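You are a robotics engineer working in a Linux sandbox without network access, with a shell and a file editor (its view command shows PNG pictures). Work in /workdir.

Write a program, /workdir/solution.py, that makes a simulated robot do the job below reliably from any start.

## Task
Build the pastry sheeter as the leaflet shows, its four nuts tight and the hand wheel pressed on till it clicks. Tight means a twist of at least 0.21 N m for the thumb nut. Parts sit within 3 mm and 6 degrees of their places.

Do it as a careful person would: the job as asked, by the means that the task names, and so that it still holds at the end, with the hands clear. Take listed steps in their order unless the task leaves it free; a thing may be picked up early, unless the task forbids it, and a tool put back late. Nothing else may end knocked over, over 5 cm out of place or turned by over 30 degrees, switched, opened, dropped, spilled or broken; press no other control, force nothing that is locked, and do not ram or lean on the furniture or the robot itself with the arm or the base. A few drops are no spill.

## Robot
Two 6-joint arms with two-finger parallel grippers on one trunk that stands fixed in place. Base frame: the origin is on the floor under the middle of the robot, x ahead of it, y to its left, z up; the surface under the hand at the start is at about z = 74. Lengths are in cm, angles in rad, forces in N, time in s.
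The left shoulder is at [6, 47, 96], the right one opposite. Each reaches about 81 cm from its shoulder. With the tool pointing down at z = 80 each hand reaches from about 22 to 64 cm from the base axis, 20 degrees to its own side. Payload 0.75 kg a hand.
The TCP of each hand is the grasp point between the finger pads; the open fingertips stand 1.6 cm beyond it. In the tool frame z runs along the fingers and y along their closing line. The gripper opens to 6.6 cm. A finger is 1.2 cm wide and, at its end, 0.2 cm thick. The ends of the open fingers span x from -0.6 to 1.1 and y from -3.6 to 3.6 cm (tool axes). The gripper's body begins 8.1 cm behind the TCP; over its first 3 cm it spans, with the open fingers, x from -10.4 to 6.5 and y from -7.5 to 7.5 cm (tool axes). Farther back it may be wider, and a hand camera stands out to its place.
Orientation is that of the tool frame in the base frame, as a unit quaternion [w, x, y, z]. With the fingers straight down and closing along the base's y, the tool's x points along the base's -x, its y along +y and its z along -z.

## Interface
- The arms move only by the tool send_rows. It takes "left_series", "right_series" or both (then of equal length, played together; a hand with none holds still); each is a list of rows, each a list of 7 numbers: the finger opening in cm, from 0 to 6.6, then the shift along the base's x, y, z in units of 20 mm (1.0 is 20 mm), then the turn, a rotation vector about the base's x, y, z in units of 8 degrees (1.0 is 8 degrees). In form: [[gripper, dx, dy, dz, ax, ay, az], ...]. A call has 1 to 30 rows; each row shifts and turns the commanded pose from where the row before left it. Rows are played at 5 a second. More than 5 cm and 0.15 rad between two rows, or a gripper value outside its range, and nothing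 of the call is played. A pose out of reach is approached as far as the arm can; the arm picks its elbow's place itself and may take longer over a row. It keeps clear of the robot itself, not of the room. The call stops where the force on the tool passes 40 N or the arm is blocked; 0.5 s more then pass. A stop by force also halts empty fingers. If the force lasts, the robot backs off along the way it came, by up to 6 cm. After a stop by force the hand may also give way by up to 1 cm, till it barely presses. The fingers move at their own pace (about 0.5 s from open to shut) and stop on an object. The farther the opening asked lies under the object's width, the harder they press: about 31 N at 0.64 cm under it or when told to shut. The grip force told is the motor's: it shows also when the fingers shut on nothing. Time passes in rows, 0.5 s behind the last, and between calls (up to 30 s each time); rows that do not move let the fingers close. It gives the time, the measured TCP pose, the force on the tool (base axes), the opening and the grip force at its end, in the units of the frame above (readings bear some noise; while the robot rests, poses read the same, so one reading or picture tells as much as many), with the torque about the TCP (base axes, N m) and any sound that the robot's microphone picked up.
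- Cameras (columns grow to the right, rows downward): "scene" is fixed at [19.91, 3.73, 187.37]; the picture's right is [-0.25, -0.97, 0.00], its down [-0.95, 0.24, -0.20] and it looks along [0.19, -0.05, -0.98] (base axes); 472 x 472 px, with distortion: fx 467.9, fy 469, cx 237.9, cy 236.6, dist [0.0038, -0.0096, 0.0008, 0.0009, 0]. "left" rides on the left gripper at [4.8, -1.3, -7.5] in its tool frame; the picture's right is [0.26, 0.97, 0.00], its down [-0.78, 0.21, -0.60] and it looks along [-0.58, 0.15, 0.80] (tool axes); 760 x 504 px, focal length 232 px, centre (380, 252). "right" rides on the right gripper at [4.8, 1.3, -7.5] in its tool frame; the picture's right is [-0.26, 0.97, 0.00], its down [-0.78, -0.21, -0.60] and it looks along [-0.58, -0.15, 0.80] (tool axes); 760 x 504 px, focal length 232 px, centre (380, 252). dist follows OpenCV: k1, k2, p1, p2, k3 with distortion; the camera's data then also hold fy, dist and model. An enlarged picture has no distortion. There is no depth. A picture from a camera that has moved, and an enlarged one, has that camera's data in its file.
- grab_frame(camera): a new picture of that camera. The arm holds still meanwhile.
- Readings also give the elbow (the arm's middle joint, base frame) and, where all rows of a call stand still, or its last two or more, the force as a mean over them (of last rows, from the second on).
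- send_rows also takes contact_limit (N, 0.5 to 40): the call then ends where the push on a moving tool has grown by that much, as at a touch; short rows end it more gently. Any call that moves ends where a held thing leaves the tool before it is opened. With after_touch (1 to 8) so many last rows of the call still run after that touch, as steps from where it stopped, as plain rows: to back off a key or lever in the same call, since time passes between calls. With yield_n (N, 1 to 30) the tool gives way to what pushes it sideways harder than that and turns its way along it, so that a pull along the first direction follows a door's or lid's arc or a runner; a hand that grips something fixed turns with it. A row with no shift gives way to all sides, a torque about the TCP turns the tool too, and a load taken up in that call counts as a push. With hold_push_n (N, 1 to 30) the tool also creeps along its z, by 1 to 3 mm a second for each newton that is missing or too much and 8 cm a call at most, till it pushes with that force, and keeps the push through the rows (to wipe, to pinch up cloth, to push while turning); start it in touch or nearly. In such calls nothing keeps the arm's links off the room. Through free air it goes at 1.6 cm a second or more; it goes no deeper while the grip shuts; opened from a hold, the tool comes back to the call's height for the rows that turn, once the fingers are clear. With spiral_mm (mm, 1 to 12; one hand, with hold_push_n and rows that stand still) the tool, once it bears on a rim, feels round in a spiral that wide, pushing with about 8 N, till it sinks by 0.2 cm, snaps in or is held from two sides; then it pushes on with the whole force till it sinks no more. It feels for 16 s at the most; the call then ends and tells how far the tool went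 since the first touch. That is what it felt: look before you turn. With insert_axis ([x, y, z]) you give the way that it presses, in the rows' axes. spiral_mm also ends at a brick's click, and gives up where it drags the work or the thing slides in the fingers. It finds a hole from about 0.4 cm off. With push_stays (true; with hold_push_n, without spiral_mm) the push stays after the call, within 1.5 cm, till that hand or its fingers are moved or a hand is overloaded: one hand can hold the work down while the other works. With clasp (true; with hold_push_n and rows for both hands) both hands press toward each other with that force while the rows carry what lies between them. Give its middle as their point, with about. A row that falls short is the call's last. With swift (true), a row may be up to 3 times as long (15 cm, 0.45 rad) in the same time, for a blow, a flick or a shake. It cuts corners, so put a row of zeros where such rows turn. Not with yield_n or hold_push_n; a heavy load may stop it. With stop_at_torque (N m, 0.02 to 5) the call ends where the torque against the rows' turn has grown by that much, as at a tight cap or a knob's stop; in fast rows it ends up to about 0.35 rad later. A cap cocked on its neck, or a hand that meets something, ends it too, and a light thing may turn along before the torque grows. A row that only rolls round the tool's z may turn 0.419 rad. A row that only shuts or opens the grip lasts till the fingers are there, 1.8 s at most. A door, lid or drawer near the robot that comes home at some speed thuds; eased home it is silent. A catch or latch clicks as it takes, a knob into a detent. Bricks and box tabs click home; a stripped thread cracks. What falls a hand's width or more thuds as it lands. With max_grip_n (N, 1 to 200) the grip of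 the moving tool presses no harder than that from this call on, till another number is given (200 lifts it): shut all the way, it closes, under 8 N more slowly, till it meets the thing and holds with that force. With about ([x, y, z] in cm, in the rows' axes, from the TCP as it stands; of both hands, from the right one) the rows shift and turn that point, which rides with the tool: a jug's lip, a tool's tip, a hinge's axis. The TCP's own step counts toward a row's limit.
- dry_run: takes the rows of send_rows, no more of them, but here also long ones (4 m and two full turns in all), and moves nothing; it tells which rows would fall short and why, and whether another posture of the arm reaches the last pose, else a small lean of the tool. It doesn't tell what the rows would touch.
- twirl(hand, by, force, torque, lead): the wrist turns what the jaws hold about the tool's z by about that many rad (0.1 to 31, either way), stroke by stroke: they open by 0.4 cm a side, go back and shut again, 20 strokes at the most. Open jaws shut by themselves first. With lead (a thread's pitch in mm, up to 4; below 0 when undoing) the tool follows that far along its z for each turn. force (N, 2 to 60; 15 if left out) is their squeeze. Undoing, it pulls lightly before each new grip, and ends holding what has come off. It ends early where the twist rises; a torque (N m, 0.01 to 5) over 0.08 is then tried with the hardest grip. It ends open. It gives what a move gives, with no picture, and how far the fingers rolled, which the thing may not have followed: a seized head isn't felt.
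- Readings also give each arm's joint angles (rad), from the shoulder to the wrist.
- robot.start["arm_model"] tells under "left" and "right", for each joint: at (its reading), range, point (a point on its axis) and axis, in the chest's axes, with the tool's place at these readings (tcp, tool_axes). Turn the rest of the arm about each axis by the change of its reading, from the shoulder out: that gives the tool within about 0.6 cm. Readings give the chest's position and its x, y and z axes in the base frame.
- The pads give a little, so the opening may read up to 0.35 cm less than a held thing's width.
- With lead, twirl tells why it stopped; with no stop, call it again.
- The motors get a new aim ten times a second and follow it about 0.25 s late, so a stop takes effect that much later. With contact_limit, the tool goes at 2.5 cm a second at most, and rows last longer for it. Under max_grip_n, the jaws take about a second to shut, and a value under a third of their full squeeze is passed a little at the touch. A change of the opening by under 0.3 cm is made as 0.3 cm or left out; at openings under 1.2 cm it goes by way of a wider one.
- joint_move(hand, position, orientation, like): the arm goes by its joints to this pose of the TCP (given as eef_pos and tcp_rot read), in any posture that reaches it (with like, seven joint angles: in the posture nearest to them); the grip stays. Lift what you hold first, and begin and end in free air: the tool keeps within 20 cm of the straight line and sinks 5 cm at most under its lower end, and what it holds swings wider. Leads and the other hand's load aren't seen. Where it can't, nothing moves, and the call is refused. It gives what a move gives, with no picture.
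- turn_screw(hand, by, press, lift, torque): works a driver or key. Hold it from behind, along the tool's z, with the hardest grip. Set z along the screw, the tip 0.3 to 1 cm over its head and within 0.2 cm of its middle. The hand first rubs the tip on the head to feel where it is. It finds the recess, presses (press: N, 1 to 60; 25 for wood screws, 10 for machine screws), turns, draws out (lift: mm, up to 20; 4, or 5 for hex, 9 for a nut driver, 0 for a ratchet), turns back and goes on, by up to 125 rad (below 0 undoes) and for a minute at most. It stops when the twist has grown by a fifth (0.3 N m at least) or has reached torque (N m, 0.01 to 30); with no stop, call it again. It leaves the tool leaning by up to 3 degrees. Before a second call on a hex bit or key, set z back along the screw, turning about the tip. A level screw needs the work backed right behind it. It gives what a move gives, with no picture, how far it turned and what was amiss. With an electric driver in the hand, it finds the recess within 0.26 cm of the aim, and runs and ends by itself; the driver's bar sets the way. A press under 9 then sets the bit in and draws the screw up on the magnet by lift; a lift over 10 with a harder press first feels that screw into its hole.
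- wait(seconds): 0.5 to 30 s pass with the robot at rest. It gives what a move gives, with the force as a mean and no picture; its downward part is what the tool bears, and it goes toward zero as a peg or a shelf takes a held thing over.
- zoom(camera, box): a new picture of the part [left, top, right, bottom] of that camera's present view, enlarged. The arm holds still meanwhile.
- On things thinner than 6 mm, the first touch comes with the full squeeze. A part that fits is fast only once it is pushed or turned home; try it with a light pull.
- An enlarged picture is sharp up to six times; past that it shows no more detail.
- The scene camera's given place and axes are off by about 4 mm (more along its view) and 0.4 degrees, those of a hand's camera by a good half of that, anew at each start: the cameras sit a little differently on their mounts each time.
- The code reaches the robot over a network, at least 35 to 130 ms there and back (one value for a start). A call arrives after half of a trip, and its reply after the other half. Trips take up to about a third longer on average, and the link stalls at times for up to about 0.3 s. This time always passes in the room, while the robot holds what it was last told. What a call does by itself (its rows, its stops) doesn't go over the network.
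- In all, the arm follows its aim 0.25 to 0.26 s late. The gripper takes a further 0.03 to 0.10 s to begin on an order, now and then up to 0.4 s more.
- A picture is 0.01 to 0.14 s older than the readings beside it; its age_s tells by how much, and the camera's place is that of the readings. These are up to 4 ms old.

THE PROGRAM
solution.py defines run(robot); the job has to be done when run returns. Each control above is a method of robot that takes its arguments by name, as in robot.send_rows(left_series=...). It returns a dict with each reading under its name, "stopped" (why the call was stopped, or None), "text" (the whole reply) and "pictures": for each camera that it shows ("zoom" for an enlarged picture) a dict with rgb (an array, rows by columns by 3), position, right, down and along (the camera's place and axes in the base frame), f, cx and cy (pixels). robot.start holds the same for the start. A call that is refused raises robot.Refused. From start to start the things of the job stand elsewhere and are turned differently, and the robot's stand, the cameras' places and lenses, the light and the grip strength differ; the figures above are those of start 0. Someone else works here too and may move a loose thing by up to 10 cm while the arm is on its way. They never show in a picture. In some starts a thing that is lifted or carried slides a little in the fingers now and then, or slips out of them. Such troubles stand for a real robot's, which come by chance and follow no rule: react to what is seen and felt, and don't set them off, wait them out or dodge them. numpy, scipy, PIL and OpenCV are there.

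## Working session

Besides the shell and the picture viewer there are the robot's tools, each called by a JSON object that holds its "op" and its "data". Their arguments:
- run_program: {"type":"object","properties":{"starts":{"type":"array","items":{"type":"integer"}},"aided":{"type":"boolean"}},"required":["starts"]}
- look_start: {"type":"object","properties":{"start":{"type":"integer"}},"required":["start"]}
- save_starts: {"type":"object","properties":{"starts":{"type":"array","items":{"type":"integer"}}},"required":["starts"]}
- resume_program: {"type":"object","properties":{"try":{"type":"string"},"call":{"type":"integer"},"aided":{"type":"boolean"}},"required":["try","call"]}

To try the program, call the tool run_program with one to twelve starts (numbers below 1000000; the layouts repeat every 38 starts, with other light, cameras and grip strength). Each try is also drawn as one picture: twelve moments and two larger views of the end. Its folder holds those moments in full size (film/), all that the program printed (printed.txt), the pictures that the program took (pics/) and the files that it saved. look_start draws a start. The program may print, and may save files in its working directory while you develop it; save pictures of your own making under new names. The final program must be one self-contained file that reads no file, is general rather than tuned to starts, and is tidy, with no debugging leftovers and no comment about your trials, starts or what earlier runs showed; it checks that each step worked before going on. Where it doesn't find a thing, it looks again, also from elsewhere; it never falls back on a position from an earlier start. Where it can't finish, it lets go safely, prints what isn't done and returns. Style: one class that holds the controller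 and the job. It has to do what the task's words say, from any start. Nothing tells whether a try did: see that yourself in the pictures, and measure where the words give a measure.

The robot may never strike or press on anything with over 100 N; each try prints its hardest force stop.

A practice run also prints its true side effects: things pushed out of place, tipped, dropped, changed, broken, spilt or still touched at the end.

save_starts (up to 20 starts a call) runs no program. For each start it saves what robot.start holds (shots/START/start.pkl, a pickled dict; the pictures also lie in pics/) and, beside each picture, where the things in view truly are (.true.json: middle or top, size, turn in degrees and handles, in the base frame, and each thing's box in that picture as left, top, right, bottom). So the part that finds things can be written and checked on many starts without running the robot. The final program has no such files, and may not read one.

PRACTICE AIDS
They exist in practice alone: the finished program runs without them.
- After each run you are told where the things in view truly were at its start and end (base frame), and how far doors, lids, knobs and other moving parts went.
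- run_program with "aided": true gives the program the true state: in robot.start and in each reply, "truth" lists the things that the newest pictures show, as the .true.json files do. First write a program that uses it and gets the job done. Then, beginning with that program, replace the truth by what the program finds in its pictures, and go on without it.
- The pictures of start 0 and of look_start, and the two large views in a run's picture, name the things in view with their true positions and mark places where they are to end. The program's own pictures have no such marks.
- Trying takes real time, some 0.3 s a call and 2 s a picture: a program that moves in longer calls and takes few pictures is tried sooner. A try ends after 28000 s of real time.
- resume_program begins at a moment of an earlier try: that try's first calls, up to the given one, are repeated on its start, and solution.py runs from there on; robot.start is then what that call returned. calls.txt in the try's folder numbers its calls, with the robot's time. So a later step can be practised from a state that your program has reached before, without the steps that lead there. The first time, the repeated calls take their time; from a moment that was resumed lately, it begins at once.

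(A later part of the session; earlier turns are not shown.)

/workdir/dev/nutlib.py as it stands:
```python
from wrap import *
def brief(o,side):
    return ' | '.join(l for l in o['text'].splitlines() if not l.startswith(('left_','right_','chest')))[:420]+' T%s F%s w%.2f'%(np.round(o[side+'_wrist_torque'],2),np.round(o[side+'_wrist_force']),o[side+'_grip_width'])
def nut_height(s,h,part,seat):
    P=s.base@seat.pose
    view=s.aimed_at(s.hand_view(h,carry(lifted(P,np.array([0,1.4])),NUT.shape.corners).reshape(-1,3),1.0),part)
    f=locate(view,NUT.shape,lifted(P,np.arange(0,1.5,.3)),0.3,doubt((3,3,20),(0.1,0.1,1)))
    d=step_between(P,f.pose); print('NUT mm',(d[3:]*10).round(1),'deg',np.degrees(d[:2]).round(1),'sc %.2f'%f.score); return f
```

View /workdir/pics/m.png

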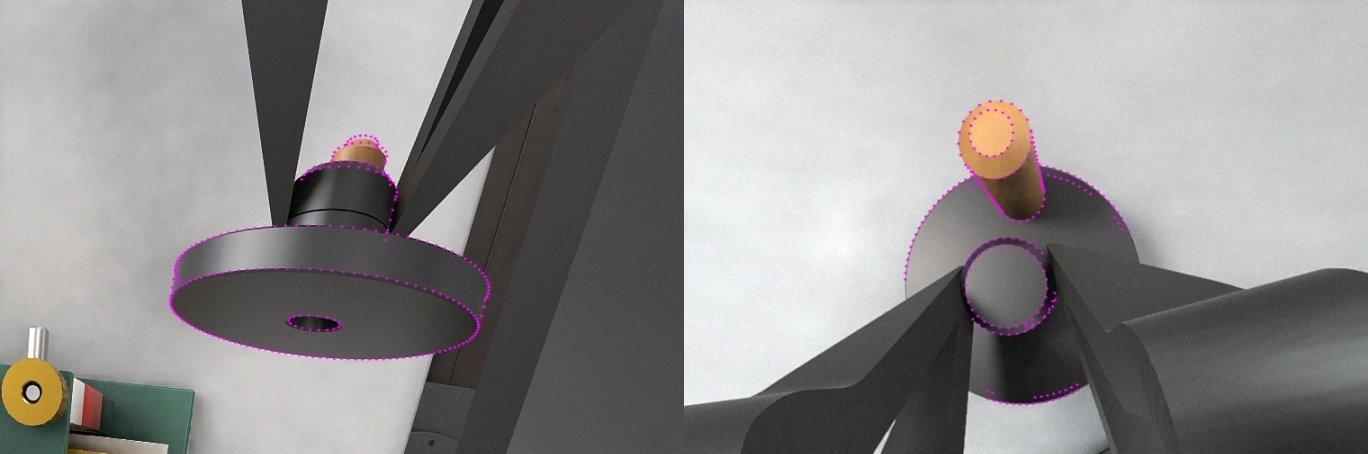

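```bash
cd /workdir; ls; wc -l src/*; cat dev/resume.txt; cat mk.sh; cat dev/wrap.py; cat solution.py
```

```text
dev
mk.sh
pics
runs
shots
solution.py
src
start0
  275 src/a_geometry.py
  136 src/b_sheeter.py
  335 src/c_vision.py
  160 src/d_planning.py
  176 src/e_motion.py
  253 src/f_looking.py
   77 src/g_choosing.py
  331 src/h_job.py
 1743 total
/workdir/runs/031_start14/state_1210_wheelheld.pkl
#!/bin/sh
cat /workdir/src/[a-z]_*.py > /workdir/dev/job.py
import sys,pickle,time,os,json,traceback,functools; sys.path.insert(0,'/workdir/dev')
import job
from job import *
np.set_printoptions(precision=2,suppress=True,linewidth=220)
class Proxy:
    def __init__(s,r,n=0): s.r=r; s.n=n; s.start=r.start; s.Refused=r.Refused; s.fmax=0
    def __getattr__(s,k):
        f=getattr(s.r,k)
        def g(**a):
            s.n+=1; o=f(**a)
            if o.get('stopped'): print('   STOP',s.n,k,o['stopped'][:100])
            t=o.get('text','')
            if 'short by' in t and k!='dry_run': print('   SHORT',s.n,t[t.find('(row'):t.find('(row')+90].split('\n')[0])
            for l in t.splitlines():
                if any(w in l.lower() for w in ('sound','heard','click','thud','crack')): print('   HEARD',s.n,l[:150])
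            return o
        return g
OBJ=list(KINDS)+list(SEATS)
class P(pickle.Pickler):
    def persistent_id(s,o):
        if isinstance(o,Record):
            for i,x in enumerate(OBJ):
                if x is o: return i
class U(pickle.Unpickler):
    def persistent_load(s,i): return OBJ[i]
def save(S,tag):
    d={k:v for k,v in vars(S).items() if k!='robot'}; d['n']=S.robot.n
    P(open(f'state_{S.robot.n:04d}_{tag}.pkl','wb')).dump(d)
def restore(robot,f):
    d=U(open(f,'rb')).load(); S=Dev.__new__(Dev); S.robot=Proxy(robot,d.pop('n')); vars(S).update(d); return S
def desc(g):
    z=g.pose[:3,2]; return '%+.1f/%+.0f%s'%(carry(g.pose,PAD[None])[0,0],np.degrees(np.arcsin(np.clip(z[0] if abs(z[1])<.05 else np.hypot(*z[:2]),-1,1))),('*' if g.width==5.4 else '')+('' if g.final else '~'))
def vec(a,b):
    v=to_vector(inverse(a)@b); return 'mm%s deg%s'%((v[3:]*10).round(1),np.degrees(v[:3]).round(1))
def overlay(view,shape,pose,name):
    im=np.ascontiguousarray(view.rgb[:,:,::-1].clip(0,255).astype(np.uint8))
    for p in visible_edges(view,shape,pose).places: cv2.circle(im,(int(round(p[0]*8)),int(round(p[1]*8))),7,(255,0,255),-1,cv2.LINE_AA,3)
    os.makedirs('ov',exist_ok=True); cv2.imwrite(f'ov/{name}.jpg',im)
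CUR=[None]
_locate=job.locate
def locate_(view,shape,poses,*a,**k):
    f=_locate(view,shape,poses,*a,**k); S=CUR[0]; who=sys._getframe(1).f_code.co_name
    if getattr(view,'hand',None) and who not in('recognise','thread_left'):
        name=next((k.name for k in KINDS if k.shape is shape),'?')
        print('    %d %s %s sc %.2f n %d %s'%(S.robot.n,who,name[:9],f.score,f.seen,vec(poses[0],f.pose)))
        overlay(view,shape,f.pose,'%04d_%s'%(S.robot.n,who))
        if os.path.exists('/workdir/dev/keepviews'):
            pickle.dump((view.rgb,view.focal,view.centre+.5,view.pose,view.blockers,name,poses,a,k,f.pose),open('ov/%04d.pkl'%S.robot.n,'wb'))
    return f
job.locate=locate_
class Dev(Sheeter):
    def log(s,*a): print('%d t%.0f'%(s.robot.n,s.reading['clock']),*a,flush=True)
    def send(s,hand,aims,**k):
        a0,q0=hand.aim.copy(),s.joints(hand)
        try: super().send(hand,aims,**k)
        finally:
            with open('moves.pkl','ab') as f: pickle.dump(dict(n=s.robot.n,side=hand.side,a0=a0,q0=q0,aims=np.array(aims),q=s.joints(hand),F=s.reading[hand.side+'_wrist_force'],T=s.reading[hand.side+'_wrist_torque'],held=hand.part and hand.part.kind.name,who=[sys._getframe(i).f_code.co_name for i in (1,2,3,4)],t=s.reading['clock']),f)
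    def scene_view(s):
        v=super().scene_view(); pickle.dump((v.rgb.clip(0,255).astype(np.uint8),v.focal,v.centre+.5,v.pose),open('scene.pkl','wb')); return v
    def survey(s):
        super().survey(); s.log('survey',' '.join('%s(%.0f,%.0f)%s'%(p.kind.name[:2]+p.kind.name.split()[-1][:2],*p.pose[:2,3],'?%.0f'%p.doubt if p.doubt else '') for p in s.parts if not p.seat))
    def adjust(s):
        m=super().adjust(); s._m=m; return m
    def calibrate(s):
        try: super().calibrate()
        finally:
            s.log('calib base',s.base[:2,3],'yaw %.1f'%np.degrees(np.arctan2(*s.base[1::-1,0])),'misfit',getattr(s,'_m',np.zeros(0)).round(1),'scene',s.scene_error[:2,3])
            for h in s.hands: print('   ',h.side,np.degrees(h.offsets),vec(np.eye(4),h.skew))
    def plan(s,parts,seat,**k):
        t=time.process_time(); p=super().plan(parts,seat,**k)
        s.log('plan',seat.kind.name,'%.0fs'%(time.process_time()-t),p and 'cost %.1f %s %s %s'%(p.cost,p.hand.side,desc(p.grasp),'' if not p.meeting else 'via %s %s'%(p.meeting.pose[:3,3].round(),desc(p.meeting.take) if p.meeting.taker else 'table')))
        return p
    def settle(s,hand,goal,*a,**k):
        n=s.robot.n; super().settle(hand,goal,*a,**k); print('    %d settle %d %s'%(s.robot.n,s.robot.n-n,vec(goal,s.tool(hand))))
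    def slide(s,hand,goal,*a,**k):
        super().slide(hand,goal,*a,**k)
        if sys._getframe(1).f_code.co_name not in('settle','let_go'): print('    %d slide %s F%s d%.1f'%(s.robot.n,(step_between(goal,s.tool(hand))[3:]*10).round(1),np.round(s.reading[hand.side+'_wrist_force']),joints_for(hand.side,goal)[1]))
    def set_jaws(s,hand,o,*a):
        super().set_jaws(hand,o,*a)
        if o==0: print('    %d shut %.2f'%(s.robot.n,s.width(hand)))
    def mount(s,seat):
        save(s,'s%d'%[x is seat for x in SEATS].index(True)); return super().mount(seat)
    def seek(s,hand,way,*a):
        t=s.tool(hand); super().seek(hand,way,*a); print('    %d SEEK %s %s'%(s.robot.n,(step_between(t,s.tool(hand))[3:]*10).round(1),np.degrees(step_between(t,s.tool(hand))[:3]).round(1)))
    def screw(s,stroke,nut,twists,step):
        n=len(twists); r=super().screw(stroke,nut,twists,step)
        print('    %d SCREW %s lean %.0f arc %.1f left %.1f -> %.1f peak %.2f w%.2f |'%(s.robot.n,stroke.hand.side[0],np.degrees(np.arcsin(np.hypot(*stroke.grasp[:2,2]))),stroke.arc,10*(nut.pose[2,3]-86.9),*r,s.width(stroke.hand)),' '.join('%.0f'%(100*t) for t in twists[n:])); return r
    def tighten(s,nut):
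        save(s,'tighten'); super().tighten(nut)
    def recover(s):
        s.log('RECOVER',[s.width(h) for h in s.hands]); super().recover(); save(s,'rec')
    def move_base(s,p):
        s.log('MOVEBASE',vec(s.base,p)); super().move_base(p)
def begin(robot):
    sys.stdout=open("log.txt","w",buffering=1)
    f='/workdir/dev/resume.txt'; path=open(f).read().strip() if os.path.exists(f) else ''
    S=restore(robot,path) if path else Dev(Proxy(robot)); CUR[0]=S; return S,bool(path)
def moves(f):
    o=[]
    with open(f,'rb') as h:
        while True:
            try: o.append(pickle.load(h))
            except EOFError: return o
import sys; sys.path.insert(0,'/workdir/dev')
from nutlib import *
def best_view(s,hand,target,direction,dist,n=40000):
    rng=np.random.default_rng(0); cam=target+dist*direction/length(direction)
    R=Rotation.random(n,random_state=1).as_matrix(); C=np.tile(np.eye(4),(n,1,1)); C[:,:3,:3]=R; C[:,:3,3]=cam
    ray=carry(inverse(C),target[None])[:,0]; ok=(ray[:,2]>0)&(np.abs(ray[:,0])<.5*ray[:,2])&(np.abs(ray[:,1]+.35*ray[:,2])<.25*ray[:,2])
    T=C[ok]@inverse(hand.mount); c=strain(hand,T); T=T[np.argsort(c)[:30]]; c=np.sort(c)[:30]
    g=clearance(gripper(6.6),T,s.world(hand)); c=c+100*(g<2); k=c.argmin(); print('view cost',c[k]); return T[k] if c[k]<15 else None
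def shot(s,hand,pts,name,extra):
    v=s.hand_view(hand,pts,1.5); cv2.imwrite(name+'.png',v.rgb[:,:,::-1]); pickle.dump((v.rgb,v.focal,v.centre+.5,v.pose,extra),open(name+'.pkl','wb'))
def run(robot):
    s,resumed=begin(robot)
    try:
        l,r=s.hands; part=r.part
        c=[shift(30,-8,98)@turn(0,90)@turn(2,a) for a in range(0,360,10)]
        W=min(c,key=lambda W:strain(r,W@r.grasp.pose)); print(strain(r,W@r.grasp.pose))
        s.travel(r,W@r.grasp.pose); s.feel(r); W=part.pose
        for k,d in enumerate(((0,1,.25),(0.6,1,.5),(0.1,0.25,1),(0.5,0.0,1))):
            t=best_view(s,l,W[:3,3],np.array(d),14 if k<2 else 17)
            if t is not None: s.travel(l,t); shot(s,l,carry(W,WHEEL.shape.corners),'w%d'%k,W)
        s.park(l)
        P=s.base@shift(12,0,5.5)
        for k,d in enumerate(((-.8,-.5,1),(0,-1,.6))):
            t=best_view(s,r,P[:3,3]+(0,0,-3),np.array(d),20)
            if t is not None: s.travel(r,t); shot(s,r,P[:3,3]+rectangle((-3,3),(-3,3),0),'a%d'%k,P)
    except Exception: traceback.print_exc(file=sys.stdout)
```

```bash
cd /workdir; cat src/a_geometry.py src/b_sheeter.py
```

```text
"""Builds the pastry sheeter with both arms.

Every part is an edge model that is fitted to the pictures.  The arms calibrate
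themselves on the sheeter's base, and each grasp, hand-over and insertion is
chosen for reach and clearance.  Lengths are in cm, poses are 4 x 4 matrices.
"""
import re
from functools import lru_cache
from itertools import product
from types import SimpleNamespace as Record

import cv2
import numpy as np
from scipy.optimize import least_squares
from scipy.spatial import ConvexHull
from scipy.spatial.transform import Rotation

TABLE = 74.0
WORK_AREA = ((17.0, 79.0), (-66.0, 54.0))
UP = np.array([0.0, 0.0, 1.0])
inverse = np.linalg.inv
length = np.linalg.norm


# ---------------------------------------------------------------- poses

def frame(rotation=np.eye(3), position=(0, 0, 0)):
    pose = np.eye(4)
    pose[:3, :3], pose[:3, 3] = rotation, position
    return pose


def shift(x, y, z):
    return frame(position=(x, y, z))


def spin(axis, angle):
    """Turn about axis 0, 1 or 2 by one angle or an array of them, in rad."""
    pose = np.tile(np.eye(4), np.shape(angle) + (1, 1))
    i, j = (axis + 1) % 3, (axis + 2) % 3
    pose[..., i, i] = pose[..., j, j] = np.cos(angle)
    pose[..., j, i], pose[..., i, j] = np.sin(angle), -np.sin(angle)
    return pose


def turn(axis, degrees):
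    return spin(axis, np.radians(degrees))


def lifted(pose, height, way=UP):
    """The pose moved along a direction by one distance or an array of them."""
    moved = pose + np.zeros(np.shape(height) + (1, 1))
    moved[..., :3, 3] += np.multiply.outer(height, way)
    return moved


def carry(pose, points):
    return points @ np.swapaxes(pose[..., :3, :3], -1, -2) + pose[..., None, :3, 3]


def to_vector(pose):
    return np.r_[Rotation.from_matrix(pose[:3, :3]).as_rotvec(), pose[:3, 3]]


def to_pose(vector):
    return frame(Rotation.from_rotvec(vector[:3]).as_matrix(), vector[3:])


def apart(a, b):
    """Distance and angle (degrees) between two poses."""
    step = to_vector(inverse(a) @ b)
    return length(step[3:]), np.degrees(length(step[:3]))


def pointing_down(direction):
    """The smallest turn that makes a direction point down."""
    axis = np.cross(direction, -UP) + (1e-9, 0, 0)
    return to_pose(np.r_[axis / length(axis) * np.arctan2(length(axis), -direction[2]), 0, 0, 0])


def upright(pose, height):
    """The level pose with the same heading, at the given height."""
    return shift(*pose[:2, 3], height) @ spin(2, np.arctan2(pose[1, 0], pose[0, 0]))


# ---------------------------------------------------------------- the arms

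SHOULDER = {"left": np.array([6.0, 47.0, 96.0]), "right": np.array([6.0, -47.0, 96.0])}
JOINT_SIGNS = {"left": np.array([-1, 1, 1, -1, 1, -1]), "right": np.ones(6)}
UPPER_ARM, FOREARM, HAND_LENGTH = (5.955, 0.0, 30.0), 30.0, 19.98
JOINT_LIMITS = np.array([[-2.0, -1.2, 0.5, -2.6, 0.3, -2.95], [2.0, 1.2, 2.9, 2.6, 2.1, 2.95]])
JOINT_LEVERS = np.array([50.0, 50.0, 35.0, 20.0, 20.0, 8.0])
ARM_ERRORS = np.r_[np.radians([1.5, 1.5, 1.5, 4, 4, 4, 0.3, 0.3, 0.3]), 0.25, 0.25, 0.25]  # joints, camera mount
FULL_STRETCH = 59.2
FINGERS_DOWN = turn(1, 180)
PAD = np.array([0.25, 0.0, 0.9])
WIDEST = 6.6


def arm_frames(side, joints):
    """Poses of the elbow, the wrist and the tool."""
    q = np.moveaxis(joints, -1, 0)
    elbow = shift(*SHOULDER[side]) @ spin(2, q[0]) @ spin(1, q[1]) @ shift(*UPPER_ARM)
    wrist = elbow @ spin(1, q[2]) @ shift(0, 0, FOREARM) @ spin(2, q[3]) @ spin(1, q[4])
    return elbow, wrist, wrist @ spin(2, q[5]) @ shift(0, 0, HAND_LENGTH)


def tool_at(side, joints):
    return arm_frames(side, joints)[2]


def joints_for(side, tool, limit=FULL_STRETCH + 0.4):
    """Joint angles for tool poses, and the stretch from shoulder to wrist that they ask for."""
    x, y, z = np.moveaxis(tool[..., :3, 3] - HAND_LENGTH * tool[..., :3, 2] - SHOULDER[side], -1, 0)
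    upper, crook = length(UPPER_ARM), np.arctan2(UPPER_ARM[0], UPPER_ARM[2])
    waist, stretch = np.arctan2(y, x), np.sqrt(x * x + y * y + z * z)
    bend = np.arccos((np.clip(stretch, 5, limit) ** 2 - upper ** 2 - FOREARM ** 2) / (2 * upper * FOREARM))
    pitch = np.arctan2(np.hypot(x, y), z) - np.arctan2(FOREARM * np.sin(bend), upper + FOREARM * np.cos(bend))
    rest = spin(1, -pitch - bend) @ spin(2, -waist) @ tool
    joints = (waist, pitch - crook, bend + crook, np.arctan2(rest[..., 1, 2], rest[..., 0, 2]),
              np.arccos(np.clip(rest[..., 2, 2], -1, 1)), np.arctan2(rest[..., 2, 1], -rest[..., 2, 0]))
    return np.stack(joints, -1), stretch


def joint_play(side, joints, load):
    """Middle and half width of the band in which a joint's command may lie without moving it."""
    places = [pose[:3, 3] - SHOULDER[side] for pose in arm_frames(side, joints)]
    elbow, wrist, tool = (p[0] * np.cos(joints[0]) + p[1] * np.sin(joints[0]) for p in places)
    on_shoulder = 0.30 * elbow + 0.25 * wrist + (0.09 + 0.5 * load) * tool
    on_elbow = 0.14 * (wrist - elbow) + (0.05 + 0.5 * load) * (tool - elbow)
    middle = np.array([0, -on_shoulder, -on_elbow, 0, 0, 0])
    half = np.array([2.8, 8 + 0.5 * abs(on_shoulder), 4.5 + 0.6 * abs(on_elbow), 3.5, 4.5, 2.5])
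    return middle / 1000, half / 1000


# ---------------------------------------------------------------- shapes

def sketch(**fields):
    """A shape: visible edges (points, tangents, radii, weights) and convex solids (planes, corners, dots)."""
    empty = dict(points=(0, 3), tangents=(0, 3), radii=(0,), weights=(0,),
                 planes=(0, 10, 4), bounds=(0, 4), corners=(0, 3), dots=(0, 3))
    return Record(**{name: np.asarray(fields.get(name, np.zeros(size)), float) for name, size in empty.items()})


def join(*shapes):
    return Record(**{name: np.concatenate([vars(s)[name] for s in shapes]) for name in vars(sketch())})


def moved(shape, pose):
    rotation = pose[:3, :3].T
    normals = shape.planes[..., :3] @ rotation
    offsets = shape.planes[..., 3:] - normals @ pose[:3, 3:]
    return sketch(points=carry(pose, shape.points), tangents=shape.tangents @ rotation, radii=shape.radii,
                  weights=shape.weights, planes=np.concatenate([normals, offsets], -1),
                  bounds=np.c_[carry(pose, shape.bounds[:, :3]), shape.bounds[:, 3]],
                  corners=carry(pose, shape.corners), dots=carry(pose, shape.dots))


def line(a, b, radius=0.0, weight=1.0):
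    """A straight edge; with a radius, one outline of the cylinder round it."""
    a, b = np.asarray(a, float), np.asarray(b, float)
    size = length(b - a)
    count = int(size / (0.2 + size / 100)) + 1
    return sketch(points=a + np.outer((np.arange(count) + 0.5) / count, b - a), radii=[radius] * count,
                  tangents=[(b - a) / size] * count, weights=[weight] * count)


def ring(centre, axis, radius, arc=(0, 360), weight=1.0):
    count = int(max(18, radius * 30) * (arc[1] - arc[0]) / 360)
    turns = turn(axis, arc[0] + (np.arange(count) + 0.5) / count * (arc[1] - arc[0]))
    return sketch(points=centre + radius * turns[:, :3, (axis + 1) % 3], tangents=turns[:, :3, (axis + 2) % 3],
                  radii=[0] * count, weights=[weight] * count)


def solid(first, second):
    """The convex body between two polygons with the same number of corners."""
    corners = np.r_[first, second].astype(float)
    planes = ConvexHull(corners).equations
    planes = planes[np.unique(planes.round(4) + 0.0, axis=0, return_index=True)[1]]
    ends = zip(np.r_[first, first, second], np.r_[second, np.roll(first, 1, 0), np.roll(second, 1, 0)])
    dots = np.concatenate([np.linspace(a, b, int(length(b - a) / 0.9) + 2) for a, b in ends])
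    middle = corners.mean(0)
    return sketch(planes=[np.resize(planes, (10, 4))], corners=np.resize(corners, (16, 3)),
                  dots=np.unique(dots, axis=0), bounds=[np.r_[middle, length(corners - middle, axis=1).max()]])


def rectangle(xs, ys, z):
    return np.array([(xs[0], ys[0], z), (xs[1], ys[0], z), (xs[1], ys[1], z), (xs[0], ys[1], z)])


def slab(xs, ys, zs):
    return solid(rectangle(xs, ys, zs[0]), rectangle(xs, ys, zs[1]))


def box(xs, ys, zs):
    low, high = rectangle(xs, ys, zs[0]), rectangle(xs, ys, zs[1])
    ends = zip(np.r_[low, low, high], np.r_[high, np.roll(low, 1, 0), np.roll(high, 1, 0)])
    return join(solid(low, high), *(line(a, b) for a, b in ends))


def rod(centre, axis, radius, span, rims=(None, None), weight=1.0):
    """A cylinder; rims gives the radii of the rings seen at its ends (0: none, None: its own)."""
    ends = [np.array(centre, float) + along * np.eye(3)[axis] for along in span]
    octagon = radius * turn(axis, np.arange(8) * 45)[:, :3, (axis + 1) % 3]
    rings = [ring(end, axis, rim or radius, weight=weight) for end, rim in zip(ends, rims) if rim != 0]
    outlines = [line(*ends, sign * radius, weight) for sign in (1, -1)]
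    return join(solid(ends[0] + octagon, ends[1] + octagon), *rings, *outlines)


def drilled(size, holes, radius):
    x, y, z = size
    return join(box((-x / 2, x / 2), (-y / 2, y / 2), (0, z)),
                *(ring((*hole, level), 2, radius) for hole in holes for level in (0, z)))


def bearing_block(height, grooves):
    shape = drilled((8.0, 2.0, height), [(2.8, 0), (-2.8, 0)], 0.48)
    for level in grooves:
        cut = (np.abs(shape.points[:, 0]) < 0.65) & (np.abs(shape.points[:, 2] - level) < 0.1)
        shape.weights[cut] = 0
        arc = (90, 270) if level else (-90, 90)
        shape = join(shape, *(ring((0, y, level), 1, 0.625, arc, 2) for y in (1, -1)),
                     *(line((x, -1, level), (x, 1, level)) for x in (0.625, -0.625)))
    return shape


def roller(stub):
    extension = [rod((0, 0, 0), 0, 0.6, (9.8, stub), (0, None), 4)] if stub > 9.8 else []
    return join(rod((0, 0, 0), 0, 2.0, (-7.5, 7.5)), rod((0, 0, 0), 0, 0.6, (-9.8, -7.5), (None, 0), 2),
                rod((0, 0, 0), 0, 0.6, (7.5, 9.8), (0, 0 if extension else None), 2), *extension)


@lru_cache
def gripper(opening):
    half = opening / 2
    pieces = [slab((-2.8, 2.5), (-7.6, 7.6), (-10.3, -7.4)), slab((4.0, 6.4), (-2.4, 2.4), (-9.2, -6.9)),
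              slab((-7.5, 2.0), (-2.0, 2.0), (-14.0, -11.0)), slab((-3.5, 3.5), (-3.5, 3.5), (-23.0, -14.0)),
              solid(*(np.array([(-10.5, y, -9.4), (-6.0, y, -11.0), (-7.5, y, -14.0), (-11.4, y, -12.3)])
                      for y in (-2.3, 2.3)))]
    for sign in (1, -1):
        root = sign * (half + 0.35), sign * (half + 2.75)
        tip = rectangle((-0.4, 0.9), (sign * half, sign * (half + 0.22)), 1.6)
        pieces += [solid(tip, rectangle((-2.4, 2.6), root, -4.0)), slab((-2.8, 2.8), root, (-7.4, -4.0))]
    return join(*pieces)


def depth_outside(points, planes):
    """How far each point lies outside the nearest of the solids."""
    flat = planes.transpose(1, 0, 2).reshape(-1, 4).astype(np.float32)
    heights = flat[:, :3] @ points.T.astype(np.float32) + flat[:, 3:]
    return heights.reshape(10, len(planes), -1).max(0).min(0)


def off_the_robot(points):
    """How far points lie outside the zone that the robot keeps free round its platform and its shoulders."""
    x, y, z = np.moveaxis(points, -1, 0)
    return np.minimum(np.maximum(x - 18.5, z - 84.4), np.maximum(np.hypot(x - 6, np.abs(y) - 47) - 9.8, z - 104))


def clearance(shape, poses, world, care=3.0):
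    """The gap between the shape at each pose and the world's solids, the table or the robot, at most care."""
    dots = carry(poses, shape.dots)
    gaps = np.minimum(np.minimum(dots[..., 2] - TABLE, off_the_robot(dots)), care)
    low, high = dots.min((0, 1)) - care, dots.max((0, 1)) + care
    middles, radii = world.bounds[:, :3], world.bounds[:, 3]
    near = length(middles - np.clip(middles, low, high), axis=1) < radii
    if near.any():
        inside = dots[..., 2] < world.corners[:, 2].max() + care
        gaps[inside] = np.minimum(gaps[inside], depth_outside(dots[inside], world.planes[near]))
    gaps = gaps.min(1)
    others = world.dots[((world.dots > low) & (world.dots < high)).all(1)][::2]
    if len(others):
        local = carry(inverse(poses), others).reshape(-1, 3)
        gaps = np.minimum(gaps, depth_outside(local, shape.planes).reshape(len(poses), -1).min(1))
    return gaps


# ---------------------------------------------------------------- the sheeter

PLATE, SUPPORT_TOP, THREAD_FOOT, POST_TOP = 1.3, 6.9, 12.9, 14.25
THREAD_LENGTH, PITCH = 0.7, 0.125
POSTS = list(product((8.8, -8.8), (2.8, -2.8)))


def sheeter_base():
    """The base; its feed side, with the long pegs, is towards -y and its hand wheel towards +x."""
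    pieces = [box((-10.95, 10.95), (-8.95, 8.95), (0, PLATE))]
    for x, y in POSTS:
        pieces += [rod((x, y, 0), 2, 0.395, (PLATE, POST_TOP - 0.1), (0, 0)), ring((x, y, POST_TOP), 2, 0.29)]
    for x, (y, top) in product((6.0, -6.0), ((-5.5, 8.7), (5.5, 7.3))):
        pieces.append(box((x - 0.67, x + 0.67), (y - 2.47, y + 2.47), (PLATE, SUPPORT_TOP - 0.03)))
        for peg in (y - 1.5, y + 1.5):
            pieces += [rod((x, peg, 0), 2, 0.29, (SUPPORT_TOP, top - 0.1), (0, 0), 2),
                       ring((x, peg, top), 2, 0.22, weight=2)]
    return join(*pieces)


def grasps(points, width, yaws=(0, 180), leans=range(-50, 51, 10), heft=0.1, stance=np.eye(4), final=True):
    """Tool poses in a part's frame that put the pads on the points, leaning about the closing line.

    The points are those of the part lying in the given stance.  Only a final grasp serves to mount it.
    """
    return [Record(pose=inverse(stance) @ shift(*point) @ turn(2, yaw) @ turn(1, lean) @ FINGERS_DOWN @ shift(*-PAD),
                   width=width, cost=heft * point[0] ** 2, square=None, final=final, sink=0.0)
            for point, yaw, lean in product(points, yaws, leans)]


def askew(holds, axis, degrees, rise=0.0):
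    """Grasps that meet a part at an angle.  They reach farther, but only serve to bring it nearer."""
    turned = []
    for grasp, sign in product(holds, (1, -1)):
        pad = carry(grasp.pose, PAD[None])[0]
        pose = shift(*pad + rise * UP) @ turn(axis, sign * degrees) @ shift(*-pad) @ grasp.pose
        turned.append(Record(pose=pose, width=grasp.width + degrees / 25, cost=grasp.cost + 2 + degrees / 10,
                             square=grasp.pose, final=False, sink=0.0))
    return turned


def lying(shape, roll):
    """The pose in which a shape rests with its middle over the origin, rolled about its length."""
    corners = carry(turn(0, roll), shape.corners[:16])
    return shift(*-corners[:, :2].mean(0), -corners[:, 2].min()) @ turn(0, roll)


def kind(name, shape, colour, holds, count=2, alike=turn(2, [0, 180]), headings=(0,), rolls=(0,), rescues=(),
         stand=None, mass=0.05):
    """A kind of part.

    alike are the turns that leave it the same, and headings those that leave only its outline the same.  Its first
    stance is the one in which it is laid out; rescues are further grasps for when it has fallen.
    """
    stances = [shift(0, 0, -stand.corners[:, 2].min())] if stand else []
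    return Record(name=name, shape=shape, colour=colour, grasps=holds, count=count, alike=alike, headings=headings,
                  stances=stances + [lying(shape, roll) for roll in rolls], rescues=list(rescues), stand=stand,
                  mass=mass)


def block_kind(colour, height, grooves):
    shape = bearing_block(height, grooves)
    points = [(x, 0, height - 1.0) for x in (-3.2, -1.6, 0, 1.6, 3.2)]
    middle = grasps(points[2:3], 2.0)
    rescues = grasps([(x, 0, 1.3) for x in (-3, -1.6, 1.6, 3)], height, stance=lying(shape, 90), final=False)
    rescues += grasps(points, 2.0, stance=lying(shape, 180), final=False)
    return kind(colour + " block", shape, colour, grasps(points, 2.0) + askew(middle, 0, 14) + askew(middle, 2, 25),
                rolls=(0, 90) if len(grooves) == 2 else (0, 90, -90, 180), rescues=rescues)


def roller_kind(name, stub):
    cradle = join(*(slab((x - 0.7, x + 0.7), (-3.8, 3.8), (-3.0, 0.8)) for x in (8.4, -8.4)))
    ends = (0,) if stub > 9.8 else (0, 180)
    alike = np.array([turn(2, end) @ turn(0, roll) for end in ends for roll in range(0, 360, 10)])
    holds = grasps([(x, 0, 0.25) for x in (-3, -1.5, 0, 1.5, 3)], 4.0, heft=0.4)
    return kind(name, roller(stub), "steel", holds, 1, alike, stand=cradle, mass=0.3)


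def bed_kind():
    """A bed that lies flat on the table is pinched with the fingertips sunk down to the table."""
    holds = grasps([(x, 0, 0.35) for x in (-4.5, -3, -1.5, 0, 1.5, 3, 4.5)], 5.8, heft=0.25)
    for grasp in grasps([(x, 0, 0) for x in (-1.5, 0, 1.5)], 5.8, leans=range(-30, 31, 10), heft=0.5):
        lowest = carry(grasp.pose, gripper(5.8).corners)[:, 2].min()
        holds.append(Record(**{**vars(grasp), "pose": lifted(grasp.pose, 0.4 - lowest), "sink": 0.4,
                               "cost": grasp.cost + 3}))
    rack = join(slab((-4.8, 4.8), (-4.5, 4.5), (-1.15, -0.7)),
                *(slab((x - 0.7, x + 0.7), (-4.5, 4.5), (-1.15, 0)) for x in (4, -4)))
    return kind("dough bed", drilled((14.8, 5.8, 0.5), list(product((6, -6), (1.5, -1.5))), 0.38), "steel", holds,
                stand=rack, mass=0.1)


def guide_kind():
    shape = drilled((5.4, 1.4, 1.8), [(1.5, 0), (-1.5, 0)], 0.38)
    middle = grasps([(0, 0, 1.2)], 1.4)
    holds = grasps([(x, 0, 1.2) for x in (-1.5, 0, 1.5)], 1.4) + grasps([(0, 0, 1.2)], 5.4, (90, 270))
    return kind("dough guide", shape, "yellow", holds + askew(middle, 0, 15, 0.3) + askew(middle, 2, 30), rolls=(0, 90),
                rescues=grasps([(0, -0.35, 1.15)], 5.4, (90, 270), stance=lying(shape, 90)))


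BASE = kind("base", sheeter_base(), "green", [], 1, turn(2, [0]), (0, 180))
BRIDGE = kind("bridge plate", join(drilled((20.0, 8.0, 0.6), POSTS, 0.48), box((-3.9, 3.9), (-0.75, 0.75), (0.6, 3.0))),
              "green", grasps([(x, 0, 1.8) for x in (-2.4, -1.2, 0, 1.2, 2.4)], 1.5, heft=0.4), 1, mass=0.2)
BED = bed_kind()
LONG_ROLLER, SHORT_ROLLER = roller_kind("long-axle roller", 12.8), roller_kind("short-axle roller", 9.8)
WHEEL = kind("hand wheel", join(rod((0, 0, 0), 2, 3.5, (0, 0.7)), rod((0, 0, 0), 2, 1.16, (0.7, 2.7)),
                                rod((2.65, 0, 0), 2, 0.66, (0.7, 5.0), weight=2)), "black",
             grasps([(0, 0, 1.9)], 2.3, range(0, 360, 15), range(-60, 61, 10)), 1, turn(2, [0]),
             range(0, 360, 12), mass=0.1)
BLACK, RED, WHITE = block_kind("black", 4.2, [4.2]), block_kind("red", 4.4, [0, 4.4]), block_kind("white", 2.4, [0])
GUIDE = guide_kind()
NUT = kind("thumb nut", join(rod((0, 0, 0), 2, 1.37, (0, 1.5)), ring((0, 0, 1.5), 2, 0.49, weight=2)), "yellow",
           grasps([(0, 0, 1.15)], 2.75, (0,)), 4, turn(2, np.arange(0, 360, 15)), rolls=(0, 90), mass=0.0)
KINDS = (BASE, BRIDGE, BED, LONG_ROLLER, SHORT_ROLLER, WHEEL, RED, BLACK, WHITE, GUIDE, NUT)


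def seat(part, pose, entry, fall=0.0, way=UP, free=None):
    """A part's place on the base.  It meets its pins entry before it and may be let go up to fall before it."""
    return Record(kind=part, pose=pose, entry=entry, fall=fall, way=np.array(way, float),
                  poses=pose @ (part.alike if free is None else free))


def block_seats(part, level):
    return [seat(part, shift(x, 0, level) @ turn(2, 90), POST_TOP - level, min(4.0, THREAD_FOOT - level - 0.6))
            for x in (8.8, -8.8)]


SEATS = [seat(BED, shift(0, 5.5, SUPPORT_TOP), 0.4), seat(BED, shift(0, -5.5, SUPPORT_TOP), 1.8, 0.6),
         *(seat(GUIDE, shift(x, -5.5, 7.4) @ turn(2, 90), 1.3, 0.3) for x in (6, -6)),
         *block_seats(BLACK, PLATE), seat(LONG_ROLLER, shift(0, 0, PLATE + 4.2), 4.0, 3.0),
         *block_seats(RED, PLATE + 4.2), seat(SHORT_ROLLER, shift(0, 0, PLATE + 8.6), 2.0, 1.0),
         *block_seats(WHITE, PLATE + 8.6), seat(BRIDGE, shift(0, 0, PLATE + 11.0), POST_TOP - PLATE - 11.0),
         *(seat(NUT, shift(x, y, THREAD_FOOT + THREAD_LENGTH), 0.65) for x, y in POSTS),
         seat(WHEEL, shift(10.6, 0, PLATE + 4.2) @ turn(1, 90), 2.2, way=(1, 0, 0),
              free=turn(2, np.arange(0, 360, 15)))]
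```

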